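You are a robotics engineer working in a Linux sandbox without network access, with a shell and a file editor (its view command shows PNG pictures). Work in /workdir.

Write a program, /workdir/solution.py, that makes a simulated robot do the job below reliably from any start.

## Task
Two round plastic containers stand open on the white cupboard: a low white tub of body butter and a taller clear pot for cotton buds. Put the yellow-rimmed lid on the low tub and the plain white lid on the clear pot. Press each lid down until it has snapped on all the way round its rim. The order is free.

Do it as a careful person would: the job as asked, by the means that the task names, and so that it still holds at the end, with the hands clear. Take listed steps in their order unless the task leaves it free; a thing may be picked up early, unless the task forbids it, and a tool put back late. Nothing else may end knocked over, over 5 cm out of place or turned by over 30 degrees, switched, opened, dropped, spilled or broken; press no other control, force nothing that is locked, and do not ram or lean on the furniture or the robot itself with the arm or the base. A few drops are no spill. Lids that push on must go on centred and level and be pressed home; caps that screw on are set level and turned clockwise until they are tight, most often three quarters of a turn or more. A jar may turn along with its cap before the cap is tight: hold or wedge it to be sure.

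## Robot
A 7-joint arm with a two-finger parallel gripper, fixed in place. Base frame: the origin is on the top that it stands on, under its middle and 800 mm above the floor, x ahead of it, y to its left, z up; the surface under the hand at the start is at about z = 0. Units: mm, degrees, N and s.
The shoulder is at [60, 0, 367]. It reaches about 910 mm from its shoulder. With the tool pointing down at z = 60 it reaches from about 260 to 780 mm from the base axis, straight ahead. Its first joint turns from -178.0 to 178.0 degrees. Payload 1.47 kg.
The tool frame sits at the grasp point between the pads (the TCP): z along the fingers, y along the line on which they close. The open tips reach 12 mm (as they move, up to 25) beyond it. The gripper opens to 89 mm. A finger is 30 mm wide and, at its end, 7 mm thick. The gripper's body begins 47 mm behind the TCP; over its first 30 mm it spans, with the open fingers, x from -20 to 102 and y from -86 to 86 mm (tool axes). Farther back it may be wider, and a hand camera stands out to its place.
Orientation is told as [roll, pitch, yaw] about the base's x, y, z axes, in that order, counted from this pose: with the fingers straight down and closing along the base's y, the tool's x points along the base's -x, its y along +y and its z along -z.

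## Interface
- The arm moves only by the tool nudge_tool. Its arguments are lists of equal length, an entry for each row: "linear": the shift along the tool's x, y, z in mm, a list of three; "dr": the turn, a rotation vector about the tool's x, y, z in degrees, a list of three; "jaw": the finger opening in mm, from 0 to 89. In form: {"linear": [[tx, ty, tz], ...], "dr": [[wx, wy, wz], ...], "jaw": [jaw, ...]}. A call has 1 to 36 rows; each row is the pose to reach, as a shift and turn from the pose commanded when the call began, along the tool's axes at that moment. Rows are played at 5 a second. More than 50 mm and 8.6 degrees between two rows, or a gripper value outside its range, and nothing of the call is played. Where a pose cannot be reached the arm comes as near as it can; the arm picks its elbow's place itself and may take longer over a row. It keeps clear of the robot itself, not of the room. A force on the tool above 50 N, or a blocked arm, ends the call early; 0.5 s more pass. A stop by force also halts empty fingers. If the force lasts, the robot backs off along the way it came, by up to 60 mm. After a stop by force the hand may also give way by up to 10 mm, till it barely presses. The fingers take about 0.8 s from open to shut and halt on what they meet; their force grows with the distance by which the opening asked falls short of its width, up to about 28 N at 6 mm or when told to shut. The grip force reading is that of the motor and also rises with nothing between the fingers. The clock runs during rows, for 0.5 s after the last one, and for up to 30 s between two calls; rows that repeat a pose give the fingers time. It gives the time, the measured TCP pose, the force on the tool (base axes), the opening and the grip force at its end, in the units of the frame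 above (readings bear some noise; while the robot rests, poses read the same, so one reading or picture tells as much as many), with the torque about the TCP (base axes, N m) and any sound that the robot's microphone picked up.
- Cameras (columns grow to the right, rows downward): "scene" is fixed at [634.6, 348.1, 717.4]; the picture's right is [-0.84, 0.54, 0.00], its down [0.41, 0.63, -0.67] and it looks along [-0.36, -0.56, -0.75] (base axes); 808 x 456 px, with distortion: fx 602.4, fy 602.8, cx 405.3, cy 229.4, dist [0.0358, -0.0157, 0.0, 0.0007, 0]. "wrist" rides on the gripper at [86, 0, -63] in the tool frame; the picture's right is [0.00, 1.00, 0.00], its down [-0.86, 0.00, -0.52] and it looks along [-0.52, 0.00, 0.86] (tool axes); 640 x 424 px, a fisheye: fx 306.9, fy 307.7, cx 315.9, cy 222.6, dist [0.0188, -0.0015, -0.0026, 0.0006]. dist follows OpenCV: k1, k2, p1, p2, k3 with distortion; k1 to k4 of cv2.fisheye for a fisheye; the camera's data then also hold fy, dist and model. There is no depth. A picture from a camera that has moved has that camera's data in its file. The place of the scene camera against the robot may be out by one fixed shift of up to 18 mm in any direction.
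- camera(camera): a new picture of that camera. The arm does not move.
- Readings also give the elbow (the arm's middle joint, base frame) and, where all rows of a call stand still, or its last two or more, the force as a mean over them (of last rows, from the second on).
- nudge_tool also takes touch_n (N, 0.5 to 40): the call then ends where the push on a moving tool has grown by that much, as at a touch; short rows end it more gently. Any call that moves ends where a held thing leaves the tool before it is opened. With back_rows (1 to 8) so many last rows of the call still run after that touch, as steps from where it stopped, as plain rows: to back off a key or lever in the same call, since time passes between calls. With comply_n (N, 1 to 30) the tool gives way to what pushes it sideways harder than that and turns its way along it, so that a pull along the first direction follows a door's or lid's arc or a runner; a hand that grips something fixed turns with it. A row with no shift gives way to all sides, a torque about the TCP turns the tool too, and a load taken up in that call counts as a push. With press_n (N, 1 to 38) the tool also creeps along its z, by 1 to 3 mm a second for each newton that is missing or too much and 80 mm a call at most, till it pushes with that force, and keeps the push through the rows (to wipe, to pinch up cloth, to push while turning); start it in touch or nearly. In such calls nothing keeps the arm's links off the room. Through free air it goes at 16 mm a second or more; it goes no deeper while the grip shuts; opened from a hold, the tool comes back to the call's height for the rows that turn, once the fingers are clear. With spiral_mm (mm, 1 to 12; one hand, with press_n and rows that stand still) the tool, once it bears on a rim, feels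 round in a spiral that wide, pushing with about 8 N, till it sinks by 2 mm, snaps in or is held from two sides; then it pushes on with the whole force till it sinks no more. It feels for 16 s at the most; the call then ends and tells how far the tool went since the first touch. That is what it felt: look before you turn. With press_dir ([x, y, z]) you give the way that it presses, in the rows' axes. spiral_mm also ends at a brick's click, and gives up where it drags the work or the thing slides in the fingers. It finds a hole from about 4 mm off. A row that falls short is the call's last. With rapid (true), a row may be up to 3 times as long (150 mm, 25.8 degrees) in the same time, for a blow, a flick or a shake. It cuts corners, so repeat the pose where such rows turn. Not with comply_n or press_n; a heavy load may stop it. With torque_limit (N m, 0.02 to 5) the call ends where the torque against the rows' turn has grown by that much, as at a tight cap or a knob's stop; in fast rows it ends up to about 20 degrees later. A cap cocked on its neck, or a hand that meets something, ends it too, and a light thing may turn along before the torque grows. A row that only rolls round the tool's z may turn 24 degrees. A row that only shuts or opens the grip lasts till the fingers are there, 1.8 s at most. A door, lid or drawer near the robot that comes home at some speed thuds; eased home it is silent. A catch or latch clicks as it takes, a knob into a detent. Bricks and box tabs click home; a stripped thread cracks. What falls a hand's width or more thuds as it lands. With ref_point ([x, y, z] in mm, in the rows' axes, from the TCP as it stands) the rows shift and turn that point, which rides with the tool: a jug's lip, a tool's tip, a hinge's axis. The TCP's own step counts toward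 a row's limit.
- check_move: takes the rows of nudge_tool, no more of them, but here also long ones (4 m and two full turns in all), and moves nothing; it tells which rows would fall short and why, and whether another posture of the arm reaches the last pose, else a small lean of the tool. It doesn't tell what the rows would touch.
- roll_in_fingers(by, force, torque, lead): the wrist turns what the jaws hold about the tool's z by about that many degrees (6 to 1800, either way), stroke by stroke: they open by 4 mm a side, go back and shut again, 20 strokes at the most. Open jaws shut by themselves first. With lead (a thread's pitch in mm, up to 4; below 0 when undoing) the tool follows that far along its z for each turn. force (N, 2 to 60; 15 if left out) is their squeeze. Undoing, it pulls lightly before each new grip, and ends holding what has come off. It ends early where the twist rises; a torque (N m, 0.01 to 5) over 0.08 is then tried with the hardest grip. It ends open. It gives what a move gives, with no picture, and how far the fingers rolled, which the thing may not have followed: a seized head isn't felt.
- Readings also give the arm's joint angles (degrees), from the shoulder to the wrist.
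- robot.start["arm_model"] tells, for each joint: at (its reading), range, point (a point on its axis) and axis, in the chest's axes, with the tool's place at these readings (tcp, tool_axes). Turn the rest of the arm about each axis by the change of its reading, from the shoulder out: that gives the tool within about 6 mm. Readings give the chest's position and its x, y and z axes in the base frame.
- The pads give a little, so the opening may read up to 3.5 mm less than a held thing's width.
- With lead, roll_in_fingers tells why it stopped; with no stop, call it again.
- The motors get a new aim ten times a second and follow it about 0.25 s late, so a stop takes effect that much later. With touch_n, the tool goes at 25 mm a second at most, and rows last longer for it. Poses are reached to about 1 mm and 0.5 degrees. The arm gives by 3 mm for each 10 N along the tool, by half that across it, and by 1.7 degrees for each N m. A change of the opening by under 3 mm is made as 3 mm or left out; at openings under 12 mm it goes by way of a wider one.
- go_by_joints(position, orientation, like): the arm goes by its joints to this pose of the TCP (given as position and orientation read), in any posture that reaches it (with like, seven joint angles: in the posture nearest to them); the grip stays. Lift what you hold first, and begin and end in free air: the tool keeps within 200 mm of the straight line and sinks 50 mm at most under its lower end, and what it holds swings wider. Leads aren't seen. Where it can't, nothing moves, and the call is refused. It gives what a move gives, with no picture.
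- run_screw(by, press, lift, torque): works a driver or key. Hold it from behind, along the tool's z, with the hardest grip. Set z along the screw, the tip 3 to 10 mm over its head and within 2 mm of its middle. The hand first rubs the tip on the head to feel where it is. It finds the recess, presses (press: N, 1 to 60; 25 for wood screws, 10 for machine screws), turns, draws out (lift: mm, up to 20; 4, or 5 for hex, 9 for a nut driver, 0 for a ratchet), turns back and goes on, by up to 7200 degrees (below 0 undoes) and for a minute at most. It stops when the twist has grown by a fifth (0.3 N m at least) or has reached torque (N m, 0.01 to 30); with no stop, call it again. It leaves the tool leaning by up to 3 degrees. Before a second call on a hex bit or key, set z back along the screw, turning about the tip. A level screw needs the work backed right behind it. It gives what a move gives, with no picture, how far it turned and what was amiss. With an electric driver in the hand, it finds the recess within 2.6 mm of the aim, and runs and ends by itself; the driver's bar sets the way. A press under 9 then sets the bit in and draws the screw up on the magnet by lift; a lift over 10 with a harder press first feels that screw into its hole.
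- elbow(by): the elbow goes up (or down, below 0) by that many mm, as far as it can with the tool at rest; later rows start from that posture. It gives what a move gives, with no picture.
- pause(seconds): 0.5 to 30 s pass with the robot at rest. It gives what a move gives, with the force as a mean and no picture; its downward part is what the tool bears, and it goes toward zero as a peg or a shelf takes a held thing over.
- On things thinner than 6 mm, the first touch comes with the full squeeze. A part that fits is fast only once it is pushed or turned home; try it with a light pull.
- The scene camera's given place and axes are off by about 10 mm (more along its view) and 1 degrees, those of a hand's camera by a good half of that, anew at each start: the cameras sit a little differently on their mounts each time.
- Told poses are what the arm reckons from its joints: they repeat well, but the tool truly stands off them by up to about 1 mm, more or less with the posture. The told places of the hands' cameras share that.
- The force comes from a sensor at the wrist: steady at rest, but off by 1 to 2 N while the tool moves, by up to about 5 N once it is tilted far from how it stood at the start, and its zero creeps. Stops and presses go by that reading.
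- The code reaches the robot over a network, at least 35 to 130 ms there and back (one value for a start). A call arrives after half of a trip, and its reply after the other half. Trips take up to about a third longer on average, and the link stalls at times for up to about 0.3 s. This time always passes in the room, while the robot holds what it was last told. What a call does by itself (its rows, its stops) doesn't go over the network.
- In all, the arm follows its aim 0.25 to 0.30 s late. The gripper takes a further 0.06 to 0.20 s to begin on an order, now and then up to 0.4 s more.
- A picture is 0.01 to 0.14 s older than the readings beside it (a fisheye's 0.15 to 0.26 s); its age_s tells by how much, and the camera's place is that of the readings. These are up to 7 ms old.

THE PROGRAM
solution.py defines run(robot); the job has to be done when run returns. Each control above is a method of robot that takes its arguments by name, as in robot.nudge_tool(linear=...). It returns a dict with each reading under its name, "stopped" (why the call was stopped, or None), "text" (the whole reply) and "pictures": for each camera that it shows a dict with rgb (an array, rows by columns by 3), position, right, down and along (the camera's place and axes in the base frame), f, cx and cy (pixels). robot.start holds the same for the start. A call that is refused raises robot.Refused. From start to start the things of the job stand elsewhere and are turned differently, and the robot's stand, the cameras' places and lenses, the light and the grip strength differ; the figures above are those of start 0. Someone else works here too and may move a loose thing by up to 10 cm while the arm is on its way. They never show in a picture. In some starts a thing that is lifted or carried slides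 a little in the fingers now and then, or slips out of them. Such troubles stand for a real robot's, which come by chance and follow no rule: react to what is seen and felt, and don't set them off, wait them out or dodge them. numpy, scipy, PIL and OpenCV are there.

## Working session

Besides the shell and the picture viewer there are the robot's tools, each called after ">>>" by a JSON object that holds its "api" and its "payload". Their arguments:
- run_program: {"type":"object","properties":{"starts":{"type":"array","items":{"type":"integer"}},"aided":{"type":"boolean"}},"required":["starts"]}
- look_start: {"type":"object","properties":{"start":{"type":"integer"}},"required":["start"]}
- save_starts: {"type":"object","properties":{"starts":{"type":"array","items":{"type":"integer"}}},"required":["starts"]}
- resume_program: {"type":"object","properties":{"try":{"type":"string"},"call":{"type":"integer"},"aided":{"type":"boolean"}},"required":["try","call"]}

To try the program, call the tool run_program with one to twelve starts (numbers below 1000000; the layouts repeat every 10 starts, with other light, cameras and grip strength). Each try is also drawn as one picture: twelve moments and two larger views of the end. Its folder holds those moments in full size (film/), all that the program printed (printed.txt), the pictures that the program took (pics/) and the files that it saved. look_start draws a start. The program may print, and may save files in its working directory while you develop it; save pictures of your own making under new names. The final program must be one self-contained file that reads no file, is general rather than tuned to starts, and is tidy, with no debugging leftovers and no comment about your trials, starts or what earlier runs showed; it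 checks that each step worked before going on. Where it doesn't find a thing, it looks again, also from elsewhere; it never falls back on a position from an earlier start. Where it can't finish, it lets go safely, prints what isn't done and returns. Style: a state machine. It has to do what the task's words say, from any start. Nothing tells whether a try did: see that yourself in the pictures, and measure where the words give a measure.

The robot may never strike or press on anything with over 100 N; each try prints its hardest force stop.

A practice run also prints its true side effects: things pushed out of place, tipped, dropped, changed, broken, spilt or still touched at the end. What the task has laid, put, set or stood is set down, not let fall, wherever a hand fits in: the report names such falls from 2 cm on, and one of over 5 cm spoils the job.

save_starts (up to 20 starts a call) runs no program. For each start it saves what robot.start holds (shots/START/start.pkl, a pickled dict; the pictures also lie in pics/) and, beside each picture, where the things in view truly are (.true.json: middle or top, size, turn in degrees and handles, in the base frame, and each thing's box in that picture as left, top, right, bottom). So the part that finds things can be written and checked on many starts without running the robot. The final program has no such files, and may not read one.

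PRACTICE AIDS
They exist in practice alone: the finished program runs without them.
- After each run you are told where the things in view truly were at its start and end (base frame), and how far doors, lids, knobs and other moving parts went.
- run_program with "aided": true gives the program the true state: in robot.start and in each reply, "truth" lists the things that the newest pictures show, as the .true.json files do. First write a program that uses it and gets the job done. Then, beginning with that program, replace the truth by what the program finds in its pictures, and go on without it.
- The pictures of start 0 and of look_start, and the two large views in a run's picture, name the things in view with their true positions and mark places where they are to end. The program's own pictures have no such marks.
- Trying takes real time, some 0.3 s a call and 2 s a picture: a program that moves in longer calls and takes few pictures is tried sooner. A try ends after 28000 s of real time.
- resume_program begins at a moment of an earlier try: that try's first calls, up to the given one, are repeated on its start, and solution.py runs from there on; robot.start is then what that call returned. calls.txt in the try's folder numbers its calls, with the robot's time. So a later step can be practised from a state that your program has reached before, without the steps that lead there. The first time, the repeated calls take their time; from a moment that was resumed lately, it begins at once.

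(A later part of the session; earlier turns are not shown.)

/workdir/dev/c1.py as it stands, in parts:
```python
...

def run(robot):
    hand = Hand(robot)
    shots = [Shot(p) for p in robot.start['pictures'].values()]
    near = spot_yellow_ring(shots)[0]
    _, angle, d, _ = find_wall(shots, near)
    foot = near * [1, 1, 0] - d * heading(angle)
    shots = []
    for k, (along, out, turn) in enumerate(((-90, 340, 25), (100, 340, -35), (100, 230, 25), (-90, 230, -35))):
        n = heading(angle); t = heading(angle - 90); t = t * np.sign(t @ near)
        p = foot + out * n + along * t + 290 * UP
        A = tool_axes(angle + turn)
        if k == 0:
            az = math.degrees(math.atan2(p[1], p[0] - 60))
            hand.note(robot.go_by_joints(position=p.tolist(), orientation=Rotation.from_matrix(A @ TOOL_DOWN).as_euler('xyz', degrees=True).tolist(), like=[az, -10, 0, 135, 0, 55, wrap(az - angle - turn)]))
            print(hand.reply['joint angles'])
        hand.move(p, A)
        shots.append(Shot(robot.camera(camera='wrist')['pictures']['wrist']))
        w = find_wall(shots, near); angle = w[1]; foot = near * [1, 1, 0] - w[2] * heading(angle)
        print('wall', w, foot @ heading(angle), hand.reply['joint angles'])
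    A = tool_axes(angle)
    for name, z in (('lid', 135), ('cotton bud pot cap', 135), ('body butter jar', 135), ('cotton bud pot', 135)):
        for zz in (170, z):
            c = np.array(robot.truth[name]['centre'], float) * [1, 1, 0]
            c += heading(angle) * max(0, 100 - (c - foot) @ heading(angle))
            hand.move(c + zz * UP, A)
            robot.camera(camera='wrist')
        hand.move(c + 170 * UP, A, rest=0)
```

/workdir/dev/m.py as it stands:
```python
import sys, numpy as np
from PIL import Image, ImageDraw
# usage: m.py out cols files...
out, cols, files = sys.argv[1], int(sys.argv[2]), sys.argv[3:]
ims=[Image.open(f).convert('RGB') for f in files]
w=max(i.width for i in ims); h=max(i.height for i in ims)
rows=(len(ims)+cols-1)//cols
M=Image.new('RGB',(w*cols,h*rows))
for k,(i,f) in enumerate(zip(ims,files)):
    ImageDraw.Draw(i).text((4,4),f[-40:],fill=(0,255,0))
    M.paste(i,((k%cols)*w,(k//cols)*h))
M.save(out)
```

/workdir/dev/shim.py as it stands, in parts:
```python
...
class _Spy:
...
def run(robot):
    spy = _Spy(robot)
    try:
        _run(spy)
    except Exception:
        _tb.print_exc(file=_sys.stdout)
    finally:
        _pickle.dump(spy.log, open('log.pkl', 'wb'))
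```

>>> {"api": "run_program", "payload": {"starts": [0,1,2,3,4,15,6,7,8,9,16,35], "aided": true}}

```text
start 0: the program ran to its end; ended at 6 s after 1 calls; force stops 0; side effects: none; picture: runs/010_start0/film.png
truly, at the start (base frame, mm): body butter jar middle [288.0, -161.0, 25.0], turned 89.0 degrees; cotton bud pot middle [579.0, -121.0, 46.0], turned -78.0 degrees; cotton bud pot cap middle [400.0, 0.0, 6.0], turned -180.0 degrees; cotton bud middle [562.0, -106.0, 40.0], turned -132.0 degrees; cotton bud middle [556.0, -119.0, 40.0], turned -96.0 degrees; lid middle [400.0, -150.0, 5.0], turned -180.0 degrees; cotton bud middle [574.0, -99.0, 40.0], turned -168.0 degrees; cotton bud middle [559.0, -133.0, 40.0], turned -60.0 degrees; cotton bud middle [588.0, -100.0, 40.0], turned 156.0 degrees; cotton bud middle [570.0, -142.0, 40.0], turned -24.0 degrees; cotton bud middle [599.0, -109.0, 40.0], turned 120.0 degrees; cotton bud middle [584.0, -143.0, 40.0], turned 12.0 degrees; cotton bud middle [602.0, -123.0, 40.0], turned 84.0 degrees; cotton bud middle [596.0, -136.0, 40.0], turned 48.0 degrees
truly, at the end (base frame, mm): body butter jar middle [288.0, -161.0, 25.0], turned 89.0 degrees; cotton bud pot middle [579.0, -121.0, 46.0], turned -78.0 degrees; cotton bud pot cap middle [400.0, 0.0, 6.0], turned -180.0 degrees; lid middle [400.0, -150.0, 5.0], turned -180.0 degrees; cotton bud middle [562.0, -106.0, 40.0], turned -132.0 degrees; cotton bud middle [556.0, -119.0, 40.0], turned -96.0 degrees; cotton bud middle [574.0, -99.0, 40.0], turned -168.0 degrees; cotton bud middle [559.0, -133.0, 40.0], turned -60.0 degrees; cotton bud middle [588.0, -100.0, 40.0], turned 156.0 degrees; cotton bud middle [570.0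, -142.0, 40.0], turned -24.0 degrees; cotton bud middle [599.0, -109.0, 40.0], turned 120.0 degrees; cotton bud middle [584.0, -143.0, 40.0], turned 12.0 degrees; cotton bud middle [602.0, -123.0, 40.0], turned 84.0 degrees; cotton bud middle [596.0, -136.0, 40.0], turned 48.0 degrees
Traceback (most recent call last):
  File "solution.py", line 217, in run
    _run(spy)
    ~~~~^^^^^
  File "solution.py", line 171, in run
    hand.note(robot.go_by_joints(position=p.tolist(), orientation=Rotation.from_matrix(A @ TOOL_DOWN).as_euler('xyz', degrees=True).tolist(), like=[az, -10, 0, 135, 0, 55, wrap(az - angle - turn)]))
              ~~~~~~~~~~~~~~~~~~^^^^^^^^^^^^^^^^^^^^^^^^^^^^^^^^^^^^^^^^^^^^^^^^^^^^^^^^^^^^^^^^^^^^^^^^^^^^^^^^^^^^^^^^^^^^^^^^^^^^^^^^^^^^^^^^^^^^^^^^^^^^^^^^^^^^^^^^^^^^^^^^^^^^^^^^^^^^^^^^^^^^^
  File "solution.py", line 211, in call
    print(f"   . #{len(s.log)-1} {who[-1][:9]:9s} t{r['time']:.0f}", r['position'], r['orientation'], 'F', [round(v, 1) for v in r.get('mean force', r['wrist_force'])], 'w', r['width'], 'el', [int(v) for v in r['elbow']], ('STOP ' + r['stopped'][:70]) if r['stopped'] else '', extra or '')
                                  ~~~^^^^
IndexError: list index out of range

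start 1: the program ran to its end; ended at 2 s after 1 calls; force stops 0; side effects: none; picture: runs/010_start1/film.png
truly, at the start (base frame, mm): body butter jar middle [643.0, -125.0, 25.0], turned -161.0 degrees; cotton bud pot middle [554.0, -22.0, 46.0], turned -167.0 degrees
truly, at the end (base frame, mm): body butter jar middle [643.0, -125.0, 25.0], turned -161.0 degrees; cotton bud pot middle [554.0, -22.0, 46.0], turned -167.0 degrees; cotton bud pot cap middle [450.0, 0.0, 6.0], turned 180.0 degrees; cotton bud middle [533.0, -13.0, 40.0], turned -113.0 degrees; cotton bud middle [532.0, -27.0, 40.0], turned -77.0 degrees; cotton bud middle [542.0, -3.0, 40.0], turned -149.0 degrees; cotton bud middle [539.0, -39.0, 40.0], turned -41.0 degrees; cotton bud middle [556.0, 1.0, 40.0], turned 175.0 degrees; cotton bud middle [552.0, -45.0, 40.0], turned -5.0 degrees; cotton bud middle [569.0, -5.0, 40.0], turned 139.0 degrees; cotton bud middle [566.0, -42.0, 40.0], turned 31.0 degrees; cotton bud middle [576.0, -17.0, 40.0], turned 103.0 degrees; cotton bud middle [575.0, -31.0, 40.0], turned 67.0 degrees; lid middle [450.0, -150.0, 5.0], turned 180.0 degrees
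Traceback (most recent call last):
  File "solution.py", line 217, in run
    _run(spy)
    ~~~~^^^^^
  File "solution.py", line 171, in run
    hand.note(robot.go_by_joints(position=p.tolist(), orientation=Rotation.from_matrix(A @ TOOL_DOWN).as_euler('xyz', degrees=True).tolist(), like=[az, -10, 0, 135, 0, 55, wrap(az - angle - turn)]))
              ~~~~~~~~~~~~~~~~~~^^^^^^^^^^^^^^^^^^^^^^^^^^^^^^^^^^^^^^^^^^^^^^^^^^^^^^^^^^^^^^^^^^^^^^^^^^^^^^^^^^^^^^^^^^^^^^^^^^^^^^^^^^^^^^^^^^^^^^^^^^^^^^^^^^^^^^^^^^^^^^^^^^^^^^^^^^^^^^^^^^^^^
  File "solution.py", line 211, in call
    print(f"   . #{len(s.log)-1} {who[-1][:9]:9s} t{r['time']:.0f}", r['position'], r['orientation'], 'F', [round(v, 1) for v in r.get('mean force', r['wrist_force'])], 'w', r['width'], 'el', [int(v) for v in r['elbow']], ('STOP ' + r['stopped'][:70]) if r['stopped'] else '', extra or '')
                                  ~~~^^^^
IndexError: list index out of range

start 2: the program ran to its end; ended at 6 s after 1 calls; force stops 0; side effects: none; picture: runs/010_start2/film.png
truly, at the start (base frame, mm): body butter jar middle [525.0, -106.0, 25.0], turned -108.0 degrees; cotton bud pot middle [545.0, -7.0, 46.0], turned -81.0 degrees; cotton bud middle [549.0, -30.0, 40.0], turned 9.0 degrees; cotton bud middle [535.0, -27.0, 40.0], turned -27.0 degrees; cotton bud middle [561.0, -23.0, 40.0], turned 45.0 degrees; cotton bud middle [525.0, -17.0, 40.0], turned -63.0 degrees; cotton bud middle [568.0, -10.0, 40.0], turned 81.0 degrees; cotton bud middle [522.0, -4.0, 40.0], turned -99.0 degrees; cotton bud middle [565.0, 3.0, 40.0], turned 117.0 degrees; cotton bud middle [529.0, 9.0, 40.0], turned -135.0 degrees; cotton bud middle [555.0, 13.0, 40.0], turned 153.0 degrees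; cotton bud middle [541.0, 16.0, 40.0], turned -171.0 degrees; cotton bud pot cap middle [400.0, 0.0, 6.0], turned -180.0 degrees; lid middle [400.0, -150.0, 5.0], turned -180.0 degrees; oil warmer switch middle [874.0, -48.0, -10.0], turned to -12.0 degrees (shut -12.0, open 12.0)
truly, at the end (base frame, mm): body butter jar middle [525.0, -106.0, 25.0], turned -108.0 degrees; cotton bud pot middle [545.0, -7.0, 46.0], turned -81.0 degrees; cotton bud pot cap middle [400.0, 0.0, 6.0], turned -180.0 degrees; cotton bud middle [522.0, -4.0, 40.0], turned -99.0 degrees; cotton bud middle [529.0, 9.0, 40.0], turned -135.0 degrees; cotton bud middle [525.0, -17.0, 40.0], turned -63.0 degrees; cotton bud middle [541.0, 16.0, 40.0], turned -171.0 degrees; cotton bud middle [535.0, -27.0, 40.0], turned -27.0 degrees; cotton bud middle [555.0, 13.0, 40.0], turned 153.0 degrees; cotton bud middle [549.0, -30.0, 40.0], turned 9.0 degrees; lid middle [400.0, -150.0, 5.0], turned -180.0 degrees; cotton bud middle [565.0, 3.0, 40.0], turned 117.0 degrees; cotton bud middle [561.0, -23.0, 40.0], turned 45.0 degrees; cotton bud middle [568.0, -10.0, 40.0], turned 81.0 degrees
truly, parts that move: oil warmer switch turns from -12 (shut) to 12 (open) degrees: -12 at the start, -12 to -12 on the way, -12 at the end
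Traceback (most recent call last):
  File "solution.py", line 217, in run
    _run(spy)
    ~~~~^^^^^
  File "solution.py", line 171, in run
    hand.note(robot.go_by_joints(position=p.tolist(), orientation=Rotation.from_matrix(A @ TOOL_DOWN).as_euler('xyz', degrees=True).tolist(), like=[az, -10, 0, 135, 0, 55, wrap(az - angle - turn)]))
              ~~~~~~~~~~~~~~~~~~^^^^^^^^^^^^^^^^^^^^^^^^^^^^^^^^^^^^^^^^^^^^^^^^^^^^^^^^^^^^^^^^^^^^^^^^^^^^^^^^^^^^^^^^^^^^^^^^^^^^^^^^^^^^^^^^^^^^^^^^^^^^^^^^^^^^^^^^^^^^^^^^^^^^^^^^^^^^^^^^^^^^^
  File "solution.py", line 211, in call
    print(f"   . #{len(s.log)-1} {who[-1][:9]:9s} t{r['time']:.0f}", r['position'], r['orientation'], 'F', [round(v, 1) for v in r.get('mean force', r['wrist_force'])], 'w', r['width'], 'el', [int(v) for v in r['elbow']], ('STOP ' + r['stopped'][:70]) if r['stopped'] else '', extra or '')
                                  ~~~^^^^
IndexError: list index out of range

start 3: the program ran to its end; ended at 6 s after 1 calls; force stops 0; side effects: none; picture: runs/010_start3/film.png
truly, at the start (base frame, mm): body butter jar middle [361.0, -88.0, 25.0], turned -107.0 degrees; cotton bud pot middle [602.0, -115.0, 46.0], turned 93.0 degrees; lid middle [450.0, -150.0, 5.0], turned 180.0 degrees; cotton bud pot cap middle [450.0, 0.0, 6.0], turned 180.0 degrees; cotton bud middle [581.0, -124.0, 40.0], turned -69.0 degrees; cotton bud middle [580.0, -109.0, 40.0], turned -105.0 degrees; cotton bud middle [590.0, -134.0, 40.0], turned -33.0 degrees; cotton bud middle [588.0, -98.0, 40.0], turned -141.0 degrees; cotton bud middle [603.0, -138.0, 40.0], turned 3.0 degrees; cotton bud middle [601.0, -92.0, 40.0], turned -177.0 degrees; cotton bud middle [616.0, -133.0, 40.0], turned 39.0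 degrees; cotton bud middle [614.0, -96.0, 40.0], turned 147.0 degrees; cotton bud middle [624.0, -121.0, 40.0], turned 75.0 degrees; cotton bud middle [623.0, -107.0, 40.0], turned 111.0 degrees
truly, at the end (base frame, mm): body butter jar middle [361.0, -88.0, 25.0], turned -107.0 degrees; cotton bud pot middle [602.0, -115.0, 46.0], turned 93.0 degrees; cotton bud pot cap middle [450.0, 0.0, 6.0], turned 180.0 degrees; lid middle [450.0, -150.0, 5.0], turned 180.0 degrees; cotton bud middle [588.0, -98.0, 40.0], turned -141.0 degrees; cotton bud middle [580.0, -109.0, 40.0], turned -105.0 degrees; cotton bud middle [601.0, -92.0, 40.0], turned -177.0 degrees; cotton bud middle [581.0, -124.0, 40.0], turned -69.0 degrees; cotton bud middle [614.0, -96.0, 40.0], turned 147.0 degrees; cotton bud middle [590.0, -134.0, 40.0], turned -33.0 degrees; cotton bud middle [623.0, -107.0, 40.0], turned 111.0 degrees; cotton bud middle [603.0, -138.0, 40.0], turned 3.0 degrees; cotton bud middle [624.0, -121.0, 40.0], turned 75.0 degrees; cotton bud middle [616.0, -133.0, 40.0], turned 39.0 degrees
Traceback (most recent call last):
  File "solution.py", line 217, in run
    _run(spy)
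    ~~~~^^^^^
  File "solution.py", line 171, in run
    hand.note(robot.go_by_joints(position=p.tolist(), orientation=Rotation.from_matrix(A @ TOOL_DOWN).as_euler('xyz', degrees=True).tolist(), like=[az, -10, 0, 135, 0, 55, wrap(az - angle - turn)]))
              ~~~~~~~~~~~~~~~~~~^^^^^^^^^^^^^^^^^^^^^^^^^^^^^^^^^^^^^^^^^^^^^^^^^^^^^^^^^^^^^^^^^^^^^^^^^^^^^^^^^^^^^^^^^^^^^^^^^^^^^^^^^^^^^^^^^^^^^^^^^^^^^^^^^^^^^^^^^^^^^^^^^^^^^^^^^^^^^^^^^^^^^
  File "solution.py", line 211, in call
    print(f"   . #{len(s.log)-1} {who[-1][:9]:9s} t{r['time']:.0f}", r['position'], r['orientation'], 'F', [round(v, 1) for v in r.get('mean force', r['wrist_force'])], 'w', r['width'], 'el', [int(v) for v in r['elbow']], ('STOP ' + r['stopped'][:70]) if r['stopped'] else '', extra or '')
                                  ~~~^^^^
IndexError: list index out of range

start 4: the program ran to its end; ended at 6 s after 1 calls; force stops 0; side effects: none; picture: runs/010_start4/film.png
truly, at the start (base frame, mm): body butter jar middle [583.0, -44.0, 25.0], turned 146.0 degrees; cotton bud pot middle [345.0, -5.0, 46.0], turned 50.0 degrees; cotton bud middle [366.0, -14.0, 40.0], turned 68.0 degrees; cotton bud middle [357.0, -25.0, 40.0], turned 32.0 degrees; cotton bud middle [367.0, 0.0, 40.0], turned 104.0 degrees; cotton bud middle [343.0, -28.0, 40.0], turned -4.0 degrees; cotton bud middle [360.0, 12.0, 40.0], turned 140.0 degrees; cotton bud middle [330.0, -23.0, 40.0], turned -40.0 degrees; cotton bud middle [347.0, 18.0, 40.0], turned 176.0 degrees; cotton bud middle [323.0, -11.0, 40.0], turned -76.0 degrees; cotton bud pot cap middle [450.0, 0.0, 6.0], turned 180.0 degrees; cotton bud middle [333.0, 14.0, 40.0], turned -148.0 degrees; cotton bud middle [324.0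, 4.0, 40.0], turned -112.0 degrees; lid middle [450.0, -150.0, 5.0], turned 180.0 degrees
truly, at the end (base frame, mm): body butter jar middle [583.0, -44.0, 25.0], turned 146.0 degrees; cotton bud pot middle [345.0, -5.0, 46.0], turned 50.0 degrees; cotton bud middle [347.0, 18.0, 40.0], turned 176.0 degrees; cotton bud middle [333.0, 14.0, 40.0], turned -148.0 degrees; cotton bud middle [360.0, 12.0, 40.0], turned 140.0 degrees; cotton bud middle [324.0, 4.0, 40.0], turned -112.0 degrees; cotton bud middle [367.0, 0.0, 40.0], turned 104.0 degrees; cotton bud middle [323.0, -11.0, 40.0], turned -76.0 degrees; cotton bud middle [366.0, -14.0, 40.0], turned 68.0 degrees; cotton bud middle [330.0, -23.0, 40.0], turned -40.0 degrees; cotton bud middle [357.0, -25.0, 40.0], turned 32.0 degrees; cotton bud middle [343.0, -28.0, 40.0], turned -4.0 degrees; cotton bud pot cap middle [450.0, 0.0, 6.0], turned 180.0 degrees; lid middle [450.0, -150.0, 5.0], turned 180.0 degrees
Traceback (most recent call last):
  File "solution.py", line 217, in run
    _run(spy)
    ~~~~^^^^^
  File "solution.py", line 171, in run
    hand.note(robot.go_by_joints(position=p.tolist(), orientation=Rotation.from_matrix(A @ TOOL_DOWN).as_euler('xyz', degrees=True).tolist(), like=[az, -10, 0, 135, 0, 55, wrap(az - angle - turn)]))
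              ~~~~~~~~~~~~~~~~~~^^^^^^^^^^^^^^^^^^^^^^^^^^^^^^^^^^^^^^^^^^^^^^^^^^^^^^^^^^^^^^^^^^^^^^^^^^^^^^^^^^^^^^^^^^^^^^^^^^^^^^^^^^^^^^^^^^^^^^^^^^^^^^^^^^^^^^^^^^^^^^^^^^^^^^^^^^^^^^^^^^^^^
  File "solution.py", line 211, in call
    print(f"   . #{len(s.log)-1} {who[-1][:9]:9s} t{r['time']:.0f}", r['position'], r['orientation'], 'F', [round(v, 1) for v in r.get('mean force', r['wrist_force'])], 'w', r['width'], 'el', [int(v) for v in r['elbow']], ('STOP ' + r['stopped'][:70]) if r['stopped'] else '', extra or '')
                                  ~~~^^^^
IndexError: list index out of range

start 15: the program ran to its end; ended at 2 s after 1 calls; force stops 0; side effects: none; picture: runs/010_start15/film.png
truly, at the start (base frame, mm): body butter jar middle [552.0, 318.0, 25.0], turned 97.0 degrees; cotton bud pot middle [362.0, 447.0, 46.0], turned 31.0 degrees; cotton bud middle [339.0, 449.0, 40.0], turned -95.0 degrees; cotton bud middle [342.0, 435.0, 40.0], turned -59.0 degrees; cotton bud middle [345.0, 462.0, 40.0], turned -131.0 degrees; cotton bud middle [353.0, 426.0, 40.0], turned -23.0 degrees; cotton bud middle [357.0, 469.0, 40.0], turned -167.0 degrees; cotton bud middle [367.0, 425.0, 40.0], turned 13.0 degrees; cotton bud middle [371.0, 468.0, 40.0], turned 157.0 degrees; cotton bud middle [379.0, 432.0, 40.0], turned 49.0 degrees; cotton bud middle [381.0, 459.0, 40.0], turned 121.0 degrees; cotton bud middle [385.0, 445.0, 40.0], turned 85.0 degrees; cotton bud pot cap middle [318.0, 318.0, 6.0], turned -135.0 degrees
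truly, at the end (base frame, mm): body butter jar middle [552.0, 318.0, 25.0], turned 97.0 degrees; cotton bud pot middle [362.0, 447.0, 46.0], turned 31.0 degrees; cotton bud pot cap middle [318.0, 318.0, 6.0], turned -135.0 degrees; cotton bud middle [353.0, 426.0, 40.0], turned -23.0 degrees; cotton bud middle [342.0, 435.0, 40.0], turned -59.0 degrees; cotton bud middle [367.0, 425.0, 40.0], turned 13.0 degrees; cotton bud middle [339.0, 449.0, 40.0], turned -95.0 degrees; cotton bud middle [379.0, 432.0, 40.0], turned 49.0 degrees; cotton bud middle [345.0, 462.0, 40.0], turned -131.0 degrees; cotton bud middle [385.0, 445.0, 40.0], turned 85.0 degrees; cotton bud middle [357.0, 469.0, 40.0], turned -167.0 degrees; cotton bud middle [381.0, 459.0, 40.0], turned 121.0 degrees; cotton bud middle [371.0, 468.0, 40.0], turned 157.0 degrees; lid middle [424.0, 212.0, 5.0], turned -135.0 degrees
Traceback (most recent call last):
  File "solution.py", line 217, in run
    _run(spy)
    ~~~~^^^^^
  File "solution.py", line 171, in run
    hand.note(robot.go_by_joints(position=p.tolist(), orientation=Rotation.from_matrix(A @ TOOL_DOWN).as_euler('xyz', degrees=True).tolist(), like=[az, -10, 0, 135, 0, 55, wrap(az - angle - turn)]))
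              ~~~~~~~~~~~~~~~~~~^^^^^^^^^^^^^^^^^^^^^^^^^^^^^^^^^^^^^^^^^^^^^^^^^^^^^^^^^^^^^^^^^^^^^^^^^^^^^^^^^^^^^^^^^^^^^^^^^^^^^^^^^^^^^^^^^^^^^^^^^^^^^^^^^^^^^^^^^^^^^^^^^^^^^^^^^^^^^^^^^^^^^
  File "solution.py", line 211, in call
    print(f"   . #{len(s.log)-1} {who[-1][:9]:9s} t{r['time']:.0f}", r['position'], r['orientation'], 'F', [round(v, 1) for v in r.get('mean force', r['wrist_force'])], 'w', r['width'], 'el', [int(v) for v in r['elbow']], ('STOP ' + r['stopped'][:70]) if r['stopped'] else '', extra or '')
                                  ~~~^^^^
IndexError: list index out of range

start 6: the program ran to its end; ended at 6 s after 1 calls; force stops 0; side effects: none; picture: runs/010_start6/film.png
truly, at the start (base frame, mm): body butter jar middle [619.0, 102.0, 25.0], turned -78.0 degrees; cotton bud pot middle [644.0, 2.0, 46.0], turned 122.0 degrees; cotton bud pot cap middle [450.0, 50.0, 6.0], turned 180.0 degrees; lid middle [450.0, -100.0, 5.0], turned 180.0 degrees; cotton bud middle [622.0, -4.0, 40.0], turned -76.0 degrees; cotton bud middle [623.0, 10.0, 40.0], turned -112.0 degrees; cotton bud middle [629.0, -16.0, 40.0], turned -40.0 degrees; cotton bud middle [632.0, 21.0, 40.0], turned -148.0 degrees; cotton bud middle [642.0, -21.0, 40.0], turned -4.0 degrees; cotton bud middle [646.0, 25.0, 40.0], turned 176.0 degrees; cotton bud middle [656.0, -18.0, 40.0], turned 32.0 degrees; cotton bud middle [659.0, 19.0, 40.0], turned 140.0 degrees; cotton bud middle [665.0, -7.0, 40.0], turned 68.0 degrees; cotton bud middle [666.0, 7.0, 40.0], turned 104.0 degrees
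truly, at the end (base frame, mm): body butter jar middle [619.0, 102.0, 25.0], turned -78.0 degrees; cotton bud pot middle [644.0, 2.0, 46.0], turned 122.0 degrees; cotton bud pot cap middle [450.0, 50.0, 6.0], turned 180.0 degrees; lid middle [450.0, -100.0, 5.0], turned 180.0 degrees; cotton bud middle [623.0, 10.0, 40.0], turned -112.0 degrees; cotton bud middle [622.0, -4.0, 40.0], turned -76.0 degrees; cotton bud middle [632.0, 21.0, 40.0], turned -148.0 degrees; cotton bud middle [629.0, -16.0, 40.0], turned -40.0 degrees; cotton bud middle [646.0, 25.0, 40.0], turned 176.0 degrees; cotton bud middle [642.0, -21.0, 40.0], turned -4.0 degrees; cotton bud middle [659.0, 19.0, 40.0], turned 140.0 degrees; cotton bud middle [656.0, -18.0, 40.0], turned 32.0 degrees; cotton bud middle [666.0, 7.0, 40.0], turned 104.0 degrees; cotton bud middle [665.0, -7.0, 40.0], turned 68.0 degrees
Traceback (most recent call last):
  File "solution.py", line 217, in run
    _run(spy)
    ~~~~^^^^^
  File "solution.py", line 171, in run
    hand.note(robot.go_by_joints(position=p.tolist(), orientation=Rotation.from_matrix(A @ TOOL_DOWN).as_euler('xyz', degrees=True).tolist(), like=[az, -10, 0, 135, 0, 55, wrap(az - angle - turn)]))
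              ~~~~~~~~~~~~~~~~~~^^^^^^^^^^^^^^^^^^^^^^^^^^^^^^^^^^^^^^^^^^^^^^^^^^^^^^^^^^^^^^^^^^^^^^^^^^^^^^^^^^^^^^^^^^^^^^^^^^^^^^^^^^^^^^^^^^^^^^^^^^^^^^^^^^^^^^^^^^^^^^^^^^^^^^^^^^^^^^^^^^^^^
  File "solution.py", line 211, in call
    print(f"   . #{len(s.log)-1} {who[-1][:9]:9s} t{r['time']:.0f}", r['position'], r['orientation'], 'F', [round(v, 1) for v in r.get('mean force', r['wrist_force'])], 'w', r['width'], 'el', [int(v) for v in r['elbow']], ('STOP ' + r['stopped'][:70]) if r['stopped'] else '', extra or '')
                                  ~~~^^^^
IndexError: list index out of range

start 7: the program ran to its end; ended at 5 s after 1 calls; force stops 0; side effects: none; picture: runs/010_start7/film.png
truly, at the start (base frame, mm): body butter jar middle [585.0, -226.0, 25.0], turned -44.0 degrees; cotton bud pot middle [612.0, 69.0, 46.0], turned 24.0 degrees; lid middle [450.0, -150.0, 5.0], turned 180.0 degrees; cotton bud pot cap middle [450.0, 0.0, 6.0], turned 180.0 degrees; cotton bud middle [601.0, 49.0, 40.0], turned -30.0 degrees; cotton bud middle [591.0, 59.0, 40.0], turned -66.0 degrees; cotton bud middle [614.0, 46.0, 40.0], turned 6.0 degrees; cotton bud middle [590.0, 74.0, 40.0], turned -102.0 degrees; cotton bud middle [627.0, 52.0, 40.0], turned 42.0 degrees; cotton bud middle [597.0, 86.0, 40.0], turned -138.0 degrees; cotton bud middle [634.0, 64.0, 40.0], turned 78.0 degrees; cotton bud middle [610.0, 92.0, 40.0], turned -174.0 degrees; cotton bud middle [633.0, 78.0, 40.0], turned 114.0 degrees; cotton bud middle [624.0, 89.0, 40.0], turned 150.0 degrees
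truly, at the end (base frame, mm): body butter jar middle [585.0, -226.0, 25.0], turned -44.0 degrees; cotton bud pot middle [612.0, 69.0, 46.0], turned 24.0 degrees; cotton bud pot cap middle [450.0, 0.0, 6.0], turned 180.0 degrees; cotton bud middle [591.0, 59.0, 40.0], turned -66.0 degrees; cotton bud middle [590.0, 74.0, 40.0], turned -102.0 degrees; cotton bud middle [601.0, 49.0, 40.0], turned -30.0 degrees; cotton bud middle [597.0, 86.0, 40.0], turned -138.0 degrees; lid middle [450.0, -150.0, 5.0], turned 180.0 degrees; cotton bud middle [614.0, 46.0, 40.0], turned 6.0 degrees; cotton bud middle [610.0, 92.0, 40.0], turned -174.0 degrees; cotton bud middle [627.0, 52.0, 40.0], turned 42.0 degrees; cotton bud middle [624.0, 89.0, 40.0], turned 150.0 degrees; cotton bud middle [634.0, 64.0, 40.0], turned 78.0 degrees; cotton bud middle [633.0, 78.0, 40.0], turned 114.0 degrees
Traceback (most recent call last):
  File "solution.py", line 217, in run
    _run(spy)
    ~~~~^^^^^
  File "solution.py", line 171, in run
    hand.note(robot.go_by_joints(position=p.tolist(), orientation=Rotation.from_matrix(A @ TOOL_DOWN).as_euler('xyz', degrees=True).tolist(), like=[az, -10, 0, 135, 0, 55, wrap(az - angle - turn)]))
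              ~~~~~~~~~~~~~~~~~~^^^^^^^^^^^^^^^^^^^^^^^^^^^^^^^^^^^^^^^^^^^^^^^^^^^^^^^^^^^^^^^^^^^^^^^^^^^^^^^^^^^^^^^^^^^^^^^^^^^^^^^^^^^^^^^^^^^^^^^^^^^^^^^^^^^^^^^^^^^^^^^^^^^^^^^^^^^^^^^^^^^^^
  File "solution.py", line 211, in call
    print(f"   . #{len(s.log)-1} {who[-1][:9]:9s} t{r['time']:.0f}", r['position'], r['orientation'], 'F', [round(v, 1) for v in r.get('mean force', r['wrist_force'])], 'w', r['width'], 'el', [int(v) for v in r['elbow']], ('STOP ' + r['stopped'][:70]) if r['stopped'] else '', extra or '')
                                  ~~~^^^^
IndexError: list index out of range

start 8: the program ran to its end; ended at 2 s after 1 calls; force stops 0; side effects: none; picture: runs/010_start8/film.png
truly, at the start (base frame, mm): body butter jar middle [579.0, -166.0, 25.0], turned 102.0 degrees; cotton bud pot middle [496.0, 62.0, 46.0], turned -95.0 degrees; cotton bud middle [474.0, 57.0, 40.0], turned -77.0 degrees; cotton bud middle [475.0, 71.0, 40.0], turned -113.0 degrees; cotton bud middle [481.0, 44.0, 40.0], turned -41.0 degrees; cotton bud middle [484.0, 81.0, 40.0], turned -149.0 degrees; cotton bud middle [494.0, 39.0, 40.0], turned -5.0 degrees; cotton bud middle [498.0, 85.0, 40.0], turned 175.0 degrees; cotton bud middle [508.0, 42.0, 40.0], turned 31.0 degrees; cotton bud middle [511.0, 79.0, 40.0], turned 139.0 degrees; cotton bud middle [517.0, 53.0, 40.0], turned 67.0 degrees; cotton bud middle [518.0, 67.0, 40.0], turned 103.0 degrees; cotton bud pot cap middle [400.0, 0.0, 6.0], turned 180.0 degrees; lid middle [400.0, -150.0, 5.0], turned 180.0 degrees
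truly, at the end (base frame, mm): body butter jar middle [579.0, -166.0, 25.0], turned 102.0 degrees; cotton bud pot middle [496.0, 62.0, 46.0], turned -95.0 degrees; cotton bud pot cap middle [400.0, 0.0, 6.0], turned 180.0 degrees; cotton bud middle [474.0, 57.0, 40.0], turned -77.0 degrees; cotton bud middle [475.0, 71.0, 40.0], turned -113.0 degrees; cotton bud middle [481.0, 44.0, 40.0], turned -41.0 degrees; cotton bud middle [484.0, 81.0, 40.0], turned -149.0 degrees; cotton bud middle [494.0, 39.0, 40.0], turned -5.0 degrees; cotton bud middle [498.0, 85.0, 40.0], turned 175.0 degrees; cotton bud middle [508.0, 42.0, 40.0], turned 31.0 degrees; cotton bud middle [511.0, 79.0, 40.0], turned 139.0 degrees; cotton bud middle [517.0, 53.0, 40.0], turned 67.0 degrees; cotton bud middle [518.0, 67.0, 40.0], turned 103.0 degrees; lid middle [400.0, -150.0, 5.0], turned 180.0 degrees
Traceback (most recent call last):
  File "solution.py", line 217, in run
    _run(spy)
    ~~~~^^^^^
  File "solution.py", line 171, in run
    hand.note(robot.go_by_joints(position=p.tolist(), orientation=Rotation.from_matrix(A @ TOOL_DOWN).as_euler('xyz', degrees=True).tolist(), like=[az, -10, 0, 135, 0, 55, wrap(az - angle - turn)]))
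              ~~~~~~~~~~~~~~~~~~^^^^^^^^^^^^^^^^^^^^^^^^^^^^^^^^^^^^^^^^^^^^^^^^^^^^^^^^^^^^^^^^^^^^^^^^^^^^^^^^^^^^^^^^^^^^^^^^^^^^^^^^^^^^^^^^^^^^^^^^^^^^^^^^^^^^^^^^^^^^^^^^^^^^^^^^^^^^^^^^^^^^^
  File "solution.py", line 211, in call
    print(f"   . #{len(s.log)-1} {who[-1][:9]:9s} t{r['time']:.0f}", r['position'], r['orientation'], 'F', [round(v, 1) for v in r.get('mean force', r['wrist_force'])], 'w', r['width'], 'el', [int(v) for v in r['elbow']], ('STOP ' + r['stopped'][:70]) if r['stopped'] else '', extra or '')
                                  ~~~^^^^
IndexError: list index out of range

start 9: the program ran to its end; ended at 6 s after 1 calls; force stops 0; side effects: none; picture: runs/010_start9/film.png
truly, at the start (base frame, mm): body butter jar middle [548.0, -118.0, 25.0], turned 174.0 degrees; cotton bud pot middle [507.0, 31.0, 46.0], turned 85.0 degrees; lid middle [400.0, -150.0, 5.0], turned 180.0 degrees; cotton bud pot cap middle [400.0, 0.0, 6.0], turned 180.0 degrees; cotton bud middle [492.0, 14.0, 40.0], turned -41.0 degrees; cotton bud middle [505.0, 8.0, 40.0], turned -5.0 degrees; cotton bud middle [485.0, 26.0, 40.0], turned -77.0 degrees; cotton bud middle [519.0, 11.0, 40.0], turned 31.0 degrees; cotton bud middle [486.0, 40.0, 40.0], turned -113.0 degrees; cotton bud middle [528.0, 22.0, 40.0], turned 67.0 degrees; cotton bud middle [495.0, 50.0, 40.0], turned -149.0 degrees; cotton bud middle [529.0, 36.0, 40.0], turned 103.0 degrees; cotton bud middle [509.0, 54.0, 40.0], turned 175.0 degrees; cotton bud middle [522.0, 48.0, 40.0], turned 139.0 degrees
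truly, at the end (base frame, mm): body butter jar middle [548.0, -118.0, 25.0], turned 174.0 degrees; cotton bud pot middle [507.0, 31.0, 46.0], turned 85.0 degrees; cotton bud pot cap middle [400.0, 0.0, 6.0], turned 180.0 degrees; cotton bud middle [486.0, 40.0, 40.0], turned -113.0 degrees; cotton bud middle [485.0, 26.0, 40.0], turned -77.0 degrees; cotton bud middle [495.0, 50.0, 40.0], turned -149.0 degrees; cotton bud middle [492.0, 14.0, 40.0], turned -41.0 degrees; cotton bud middle [509.0, 54.0, 40.0], turned 175.0 degrees; cotton bud middle [505.0, 8.0, 40.0], turned -5.0 degrees; cotton bud middle [522.0, 48.0, 40.0], turned 139.0 degrees; cotton bud middle [519.0, 11.0, 40.0], turned 31.0 degrees; cotton bud middle [529.0, 36.0, 40.0], turned 103.0 degrees; cotton bud middle [528.0, 22.0, 40.0], turned 67.0 degrees; lid middle [400.0, -150.0, 5.0], turned 180.0 degrees
Traceback (most recent call last):
  File "solution.py", line 217, in run
    _run(spy)
    ~~~~^^^^^
  File "solution.py", line 171, in run
    hand.note(robot.go_by_joints(position=p.tolist(), orientation=Rotation.from_matrix(A @ TOOL_DOWN).as_euler('xyz', degrees=True).tolist(), like=[az, -10, 0, 135, 0, 55, wrap(az - angle - turn)]))
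              ~~~~~~~~~~~~~~~~~~^^^^^^^^^^^^^^^^^^^^^^^^^^^^^^^^^^^^^^^^^^^^^^^^^^^^^^^^^^^^^^^^^^^^^^^^^^^^^^^^^^^^^^^^^^^^^^^^^^^^^^^^^^^^^^^^^^^^^^^^^^^^^^^^^^^^^^^^^^^^^^^^^^^^^^^^^^^^^^^^^^^^^
  File "solution.py", line 211, in call
    print(f"   . #{len(s.log)-1} {who[-1][:9]:9s} t{r['time']:.0f}", r['position'], r['orientation'], 'F', [round(v, 1) for v in r.get('mean force', r['wrist_force'])], 'w', r['width'], 'el', [int(v) for v in r['elbow']], ('STOP ' + r['stopped'][:70]) if r['stopped'] else '', extra or '')
                                  ~~~^^^^
IndexError: list index out of range

start 16: the program ran to its end; ended at 2 s after 1 calls; force stops 0; side effects: none; picture: runs/010_start16/film.png
truly, at the start (base frame, mm): body butter jar middle [619.0, 102.0, 25.0], turned -78.0 degrees; cotton bud pot middle [644.0, 2.0, 46.0], turned 122.0 degrees; cotton bud middle [659.0, 20.0, 40.0], turned 140.0 degrees; cotton bud middle [646.0, 25.0, 40.0], turned 176.0 degrees; cotton bud middle [666.0, 8.0, 40.0], turned 104.0 degrees; cotton bud middle [632.0, 21.0, 40.0], turned -148.0 degrees; cotton bud middle [665.0, -7.0, 40.0], turned 68.0 degrees; cotton bud middle [623.0, 11.0, 40.0], turned -112.0 degrees; cotton bud middle [656.0, -17.0, 40.0], turned 32.0 degrees; cotton bud middle [622.0, -4.0, 40.0], turned -76.0 degrees; cotton bud middle [642.0, -21.0, 40.0], turned -4.0 degrees; cotton bud middle [629.0, -16.0, 40.0], turned -40.0 degrees; cotton bud pot cap middle [450.0, 50.0, 6.0], turned -180.0 degrees; lid middle [450.0, -100.0, 5.0], turned -180.0 degrees; oil warmer switch middle [924.0, 2.0, -10.0], turned to -12.0 degrees (shut -12.0, open 12.0); hair oil bottle cap middle [900.0, 250.0, 52.0], turned -180.0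 degrees
truly, at the end (base frame, mm): body butter jar middle [619.0, 102.0, 25.0], turned -78.0 degrees; cotton bud pot middle [644.0, 2.0, 46.0], turned 122.0 degrees; cotton bud pot cap middle [450.0, 50.0, 6.0], turned -180.0 degrees; lid middle [450.0, -100.0, 5.0], turned -180.0 degrees; cotton bud middle [623.0, 11.0, 40.0], turned -112.0 degrees; cotton bud middle [632.0, 21.0, 40.0], turned -148.0 degrees; cotton bud middle [622.0, -4.0, 40.0], turned -76.0 degrees; cotton bud middle [646.0, 25.0, 40.0], turned 176.0 degrees; cotton bud middle [629.0, -16.0, 40.0], turned -40.0 degrees; cotton bud middle [659.0, 20.0, 40.0], turned 140.0 degrees; cotton bud middle [642.0, -21.0, 40.0], turned -4.0 degrees; cotton bud middle [666.0, 8.0, 40.0], turned 104.0 degrees; cotton bud middle [656.0, -17.0, 40.0], turned 32.0 degrees; cotton bud middle [665.0, -7.0, 40.0], turned 68.0 degrees
truly, parts that move: oil warmer switch turns from -12 (shut) to 12 (open) degrees: -12 at the start, -12 to -12 on the way, -12 at the end
Traceback (most recent call last):
  File "solution.py", line 217, in run
    _run(spy)
    ~~~~^^^^^
  File "solution.py", line 171, in run
    hand.note(robot.go_by_joints(position=p.tolist(), orientation=Rotation.from_matrix(A @ TOOL_DOWN).as_euler('xyz', degrees=True).tolist(), like=[az, -10, 0, 135, 0, 55, wrap(az - angle - turn)]))
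              ~~~~~~~~~~~~~~~~~~^^^^^^^^^^^^^^^^^^^^^^^^^^^^^^^^^^^^^^^^^^^^^^^^^^^^^^^^^^^^^^^^^^^^^^^^^^^^^^^^^^^^^^^^^^^^^^^^^^^^^^^^^^^^^^^^^^^^^^^^^^^^^^^^^^^^^^^^^^^^^^^^^^^^^^^^^^^^^^^^^^^^^
  File "solution.py", line 211, in call
    print(f"   . #{len(s.log)-1} {who[-1][:9]:9s} t{r['time']:.0f}", r['position'], r['orientation'], 'F', [round(v, 1) for v in r.get('mean force', r['wrist_force'])], 'w', r['width'], 'el', [int(v) for v in r['elbow']], ('STOP ' + r['stopped'][:70]) if r['stopped'] else '', extra or '')
                                  ~~~^^^^
IndexError: list index out of range

start 35: the program ran to its end; ended at 3 s after 1 calls; force stops 0; side effects: none; picture: runs/010_start35/film.png
truly, at the start (base frame, mm): body butter jar middle [552.0, 317.0, 25.0], turned 97.0 degrees; cotton bud pot middle [362.0, 447.0, 46.0], turned 31.0 degrees; cotton bud middle [385.0, 445.0, 40.0], turned 85.0 degrees; cotton bud middle [379.0, 432.0, 40.0], turned 49.0 degrees; cotton bud middle [382.0, 459.0, 40.0], turned 121.0 degrees; cotton bud middle [367.0, 425.0, 40.0], turned 13.0 degrees; cotton bud middle [371.0, 468.0, 40.0], turned 157.0 degrees; cotton bud middle [353.0, 426.0, 40.0], turned -23.0 degrees; cotton bud middle [357.0, 469.0, 40.0], turned -167.0 degrees; cotton bud middle [343.0, 435.0, 40.0], turned -59.0 degrees; cotton bud middle [345.0, 462.0, 40.0], turned -131.0 degrees; cotton bud middle [339.0, 449.0, 40.0], turned -95.0 degrees; lid middle [424.0, 212.0, 5.0], turned -135.0 degrees; cotton bud pot cap middle [318.0, 318.0, 6.0], turned -135.0 degrees; oil warmer switch middle [687.0, 619.0, -10.0], turned to -12.0 degrees (shut -12.0, open 12.0); oil warmer plug middle [875.0, 468.0, 65.0], turned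 -135.0 degrees
truly, at the end (base frame, mm): body butter jar middle [552.0, 317.0, 25.0], turned 97.0 degrees; cotton bud pot middle [362.0, 447.0, 46.0], turned 31.0 degrees; cotton bud pot cap middle [318.0, 318.0, 6.0], turned -135.0 degrees; cotton bud middle [343.0, 435.0, 40.0], turned -59.0 degrees; cotton bud middle [353.0, 426.0, 40.0], turned -23.0 degrees; cotton bud middle [339.0, 449.0, 40.0], turned -95.0 degrees; cotton bud middle [367.0, 425.0, 40.0], turned 13.0 degrees; cotton bud middle [345.0, 462.0, 40.0], turned -131.0 degrees; cotton bud middle [379.0, 432.0, 40.0], turned 49.0 degrees; cotton bud middle [357.0, 469.0, 40.0], turned -167.0 degrees; cotton bud middle [385.0, 445.0, 40.0], turned 85.0 degrees; cotton bud middle [371.0, 468.0, 40.0], turned 157.0 degrees; cotton bud middle [382.0, 459.0, 40.0], turned 121.0 degrees; lid middle [424.0, 212.0, 5.0], turned -135.0 degrees
truly, parts that move: oil warmer switch turns from -12 (shut) to 12 (open) degrees: -12 at the start, -12 to -12 on the way, -12 at the end
Traceback (most recent call last):
  File "solution.py", line 217, in run
    _run(spy)
    ~~~~^^^^^
  File "solution.py", line 171, in run
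    hand.note(robot.go_by_joints(position=p.tolist(), orientation=Rotation.from_matrix(A @ TOOL_DOWN).as_euler('xyz', degrees=True).tolist(), like=[az, -10, 0, 135, 0, 55, wrap(az - angle - turn)]))
              ~~~~~~~~~~~~~~~~~~^^^^^^^^^^^^^^^^^^^^^^^^^^^^^^^^^^^^^^^^^^^^^^^^^^^^^^^^^^^^^^^^^^^^^^^^^^^^^^^^^^^^^^^^^^^^^^^^^^^^^^^^^^^^^^^^^^^^^^^^^^^^^^^^^^^^^^^^^^^^^^^^^^^^^^^^^^^^^^^^^^^^^
  File "solution.py", line 211, in call
    print(f"   . #{len(s.log)-1} {who[-1][:9]:9s} t{r['time']:.0f}", r['position'], r['orientation'], 'F', [round(v, 1) for v in r.get('mean force', r['wrist_force'])], 'w', r['width'], 'el', [int(v) for v in r['elbow']], ('STOP ' + r['stopped'][:70]) if r['stopped'] else '', extra or '')
                                  ~~~^^^^
IndexError: list index out of range
```

```bash
cd /workdir; sed -i "s/{who\[-1\]\[:9\]:9s}/{(who or [''])[-1][:9]:9s}/" dev/shim.py
python - <<'E'
s=open('/workdir/dev/shim.py').read()
# send the chatter to a file, so that the tool's reply stays short
s=s.replace("def run(robot):\n    spy = _Spy(robot)\n    try:","def run(robot):\n    out = _sys.stdout; _sys.stdout = open('trace.txt', 'w')\n    spy = _Spy(robot)\n    try:")
s=s.replace("        _pickle.dump(spy.log, open('log.pkl', 'wb'))","        _pickle.dump(spy.log, open('log.pkl', 'wb'))\n        _sys.stdout.close(); _sys.stdout = out\n        print('\\n'.join([l.rstrip()[:160] for l in open('trace.txt') if not l.startswith('   .') and not l.startswith('  ')][-3:]))")
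open('/workdir/dev/shim.py','w').write(s)
E
cat dev/p1.py dev/c1.py dev/shim.py > solution.py; rm -rf runs/010_*
```

```text
(no output)
```

>>> {"api": "run_program", "payload": {"starts": [6], "aided": true}}

```text
start 6: the program ran to its end; ended at 34 s after 29 calls; force stops 0; side effects: none; picture: runs/011_start6/film.png
truly, at the start (base frame, mm): body butter jar middle [619.0, 102.0, 25.0], turned -78.0 degrees; cotton bud pot middle [644.0, 2.0, 46.0], turned 122.0 degrees; cotton bud pot cap middle [450.0, 50.0, 6.0], turned 180.0 degrees; lid middle [450.0, -100.0, 5.0], turned 180.0 degrees; cotton bud middle [622.0, -4.0, 40.0], turned -76.0 degrees; cotton bud middle [623.0, 10.0, 40.0], turned -112.0 degrees; cotton bud middle [629.0, -16.0, 40.0], turned -40.0 degrees; cotton bud middle [632.0, 21.0, 40.0], turned -148.0 degrees; cotton bud middle [642.0, -21.0, 40.0], turned -4.0 degrees; cotton bud middle [646.0, 25.0, 40.0], turned 176.0 degrees; cotton bud middle [656.0, -18.0, 40.0], turned 32.0 degrees; cotton bud middle [659.0, 19.0, 40.0], turned 140.0 degrees; cotton bud middle [665.0, -7.0, 40.0], turned 68.0 degrees; cotton bud middle [666.0, 7.0, 40.0], turned 104.0 degrees
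truly, at the end (base frame, mm): body butter jar middle [619.0, 102.0, 25.0], turned -78.0 degrees; cotton bud pot middle [644.0, 2.0, 46.0], turned 122.0 degrees; cotton bud middle [632.0, 21.0, 40.0], turned -148.0 degrees; cotton bud middle [623.0, 10.0, 40.0], turned -112.0 degrees; cotton bud middle [646.0, 25.0, 40.0], turned 176.0 degrees; cotton bud middle [622.0, -4.0, 40.0], turned -76.0 degrees; cotton bud middle [659.0, 19.0, 40.0], turned 140.0 degrees; cotton bud middle [629.0, -16.0, 40.0], turned -40.0 degrees; cotton bud middle [666.0, 7.0, 40.0], turned 104.0 degrees; cotton bud middle [642.0, -21.0, 40.0], turned -4.0 degrees; cotton bud middle [665.0, -7.0, 40.0], turned 68.0 degrees; cotton bud middle [656.0, -18.0, 40.0], turned 32.0 degrees; cotton bud pot cap middle [450.0, 50.0, 6.0], turned 180.0 degrees; lid middle [450.0, -100.0, 5.0], turned 180.0 degrees; oil warmer switch middle [924.0, 2.0, -10.0], turned to -12.0 degrees (shut -12.0, open 12.0); warming cup middle [947.0, 136.0, -20.0], turned 60.0 degrees
truly, parts that move: oil warmer switch turns from -12 (shut) to 12 (open) degrees: -12 at the start, -12 to -12 on the way, -12 at the end
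wall (np.float64(330.69039821624756), np.float64(91.0), np.float64(148.0), (np.float64(125.29118728637695), np.float64(357.0), np.float64(164.0))) -239.87569410
wall (np.float64(353.64098167419434), np.float64(92.5), np.float64(144.0), (np.float64(98.48258018493652), np.float64(162.0), np.float64(248.0))) -247.636013702
wall (np.float64(360.20153284072876), np.float64(92.5), np.float64(144.0), (np.float64(88.68058252334595), np.float64(162.0), np.float64(248.0))) -247.636013702
```

```bash
cd /workdir; cut -c1-170 runs/011_start6/trace.txt | head -20; f=($(ls runs/011_start6/pics/*wrist.png)); python dev/m.py /tmp/a.png 2 ${f[1]} ${f[2]} ${f[3]} ${f[4]} ${f[10]} ${f[12]}
```

```text
   . #1           t6 [351.4, 107.0, 289.9] [-0.2, -0.1, -62.1] F [-0.1, 0.2, -0.1] w 88.7 el [-31, -34, 648]  
[20.8, -29.4, -0.5, 150.6, -0.4, 58.9, -97.3]
   . #2 move      t7 [352.4, 106.5, 289.7] [0.2, 0.3, -61.7] F [-0.1, 0.1, -0.1] w 88.7 el [-31, -36, 648]  
   . #3 camera jar[619, 102, 25]/0 pot[644, 2, 46]/0 cap[450, 50, 6]/0 lid[450, -100, 5]/0
wall (np.float64(335.3138065338135), np.float64(91.0), np.float64(148.0), (np.float64(250.5823745727539), np.float64(357.0), np.float64(164.0))) -239.87569410278903 [20.9
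   . #4 move      t9 [548.4, 109.2, 290.3] [0.0, 0.0, -124.3] F [0.4, 0.0, 0.2] w 88.7 el [150, 20, 650]  
   . #5 camera jar[619, 102, 25]/0 pot[644, 2, 46]/0 cap[450, 50, 6]/0 lid[450, -100, 5]/0
wall (np.float64(330.69039821624756), np.float64(91.0), np.float64(148.0), (np.float64(125.29118728637695), np.float64(357.0), np.float64(164.0))) -239.87569410278903 [12
   . #6 move      t12 [551.1, 0.3, 290.2] [-0.2, -0.2, -63.8] F [0.1, -0.2, -0.0] w 88.7 el [144, 0, 652]  
   . #7 camera jar[619, 102, 25]/0 pot[644, 2, 46]/0 cap[450, 50, 6]/0 lid[450, -100, 5]/0
wall (np.float64(353.64098167419434), np.float64(92.5), np.float64(144.0), (np.float64(98.48258018493652), np.float64(162.0), np.float64(248.0))) -247.6360137020079 [2.0,
   . #8 move      t15 [358.0, -2.0, 289.4] [0.3, 0.3, -122.6] F [-0.2, -0.1, -0.1] w 88.7 el [-54, 6, 642]  
   . #9 camera jar[619, 102, 25]/0 pot[644, 2, 46]/0 cap[450, 50, 6]/0 lid[450, -100, 5]/0
wall (np.float64(360.20153284072876), np.float64(92.5), np.float64(144.0), (np.float64(88.68058252334595), np.float64(162.0), np.float64(248.0))) -247.6360137020079 [-2.5
   . #10 move      t18 [449.9, -99.9, 169.9] [-0.2, -0.1, -87.5] F [0.5, -0.3, -0.4] w 88.7 el [129, -13, 656]  
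   . #11 camera jar[619, 102, 25]/0 pot[644, 2, 46]/0 lid[450, -100, 5]/0 cap[450, 50, 6]/0
   . #12 move      t19 [449.6, -99.6, 135.2] [-0.2, -0.1, -87.5] F [0.3, -0.2, -0.2] w 88.7 el [157, -15, 648]  
   . #13 camera jar[619, 102, 25]/0 pot[644, 2, 46]/0 lid[450, -100, 5]/0 cap[450, 50, 6]/0
   . #14 move      t20 [449.8, -100.8, 170.2] [0.4, 0.2, -87.5] F [0.0, -0.1, 0.0] w 88.7 el [127, -13, 657]  
   . #15 move      t22 [450.2, 50.7, 170.0] [-0.1, 0.2, -87.4] F [-0.1, 0.3, -0.1] w 88.7 el [121, 8, 657]  
```

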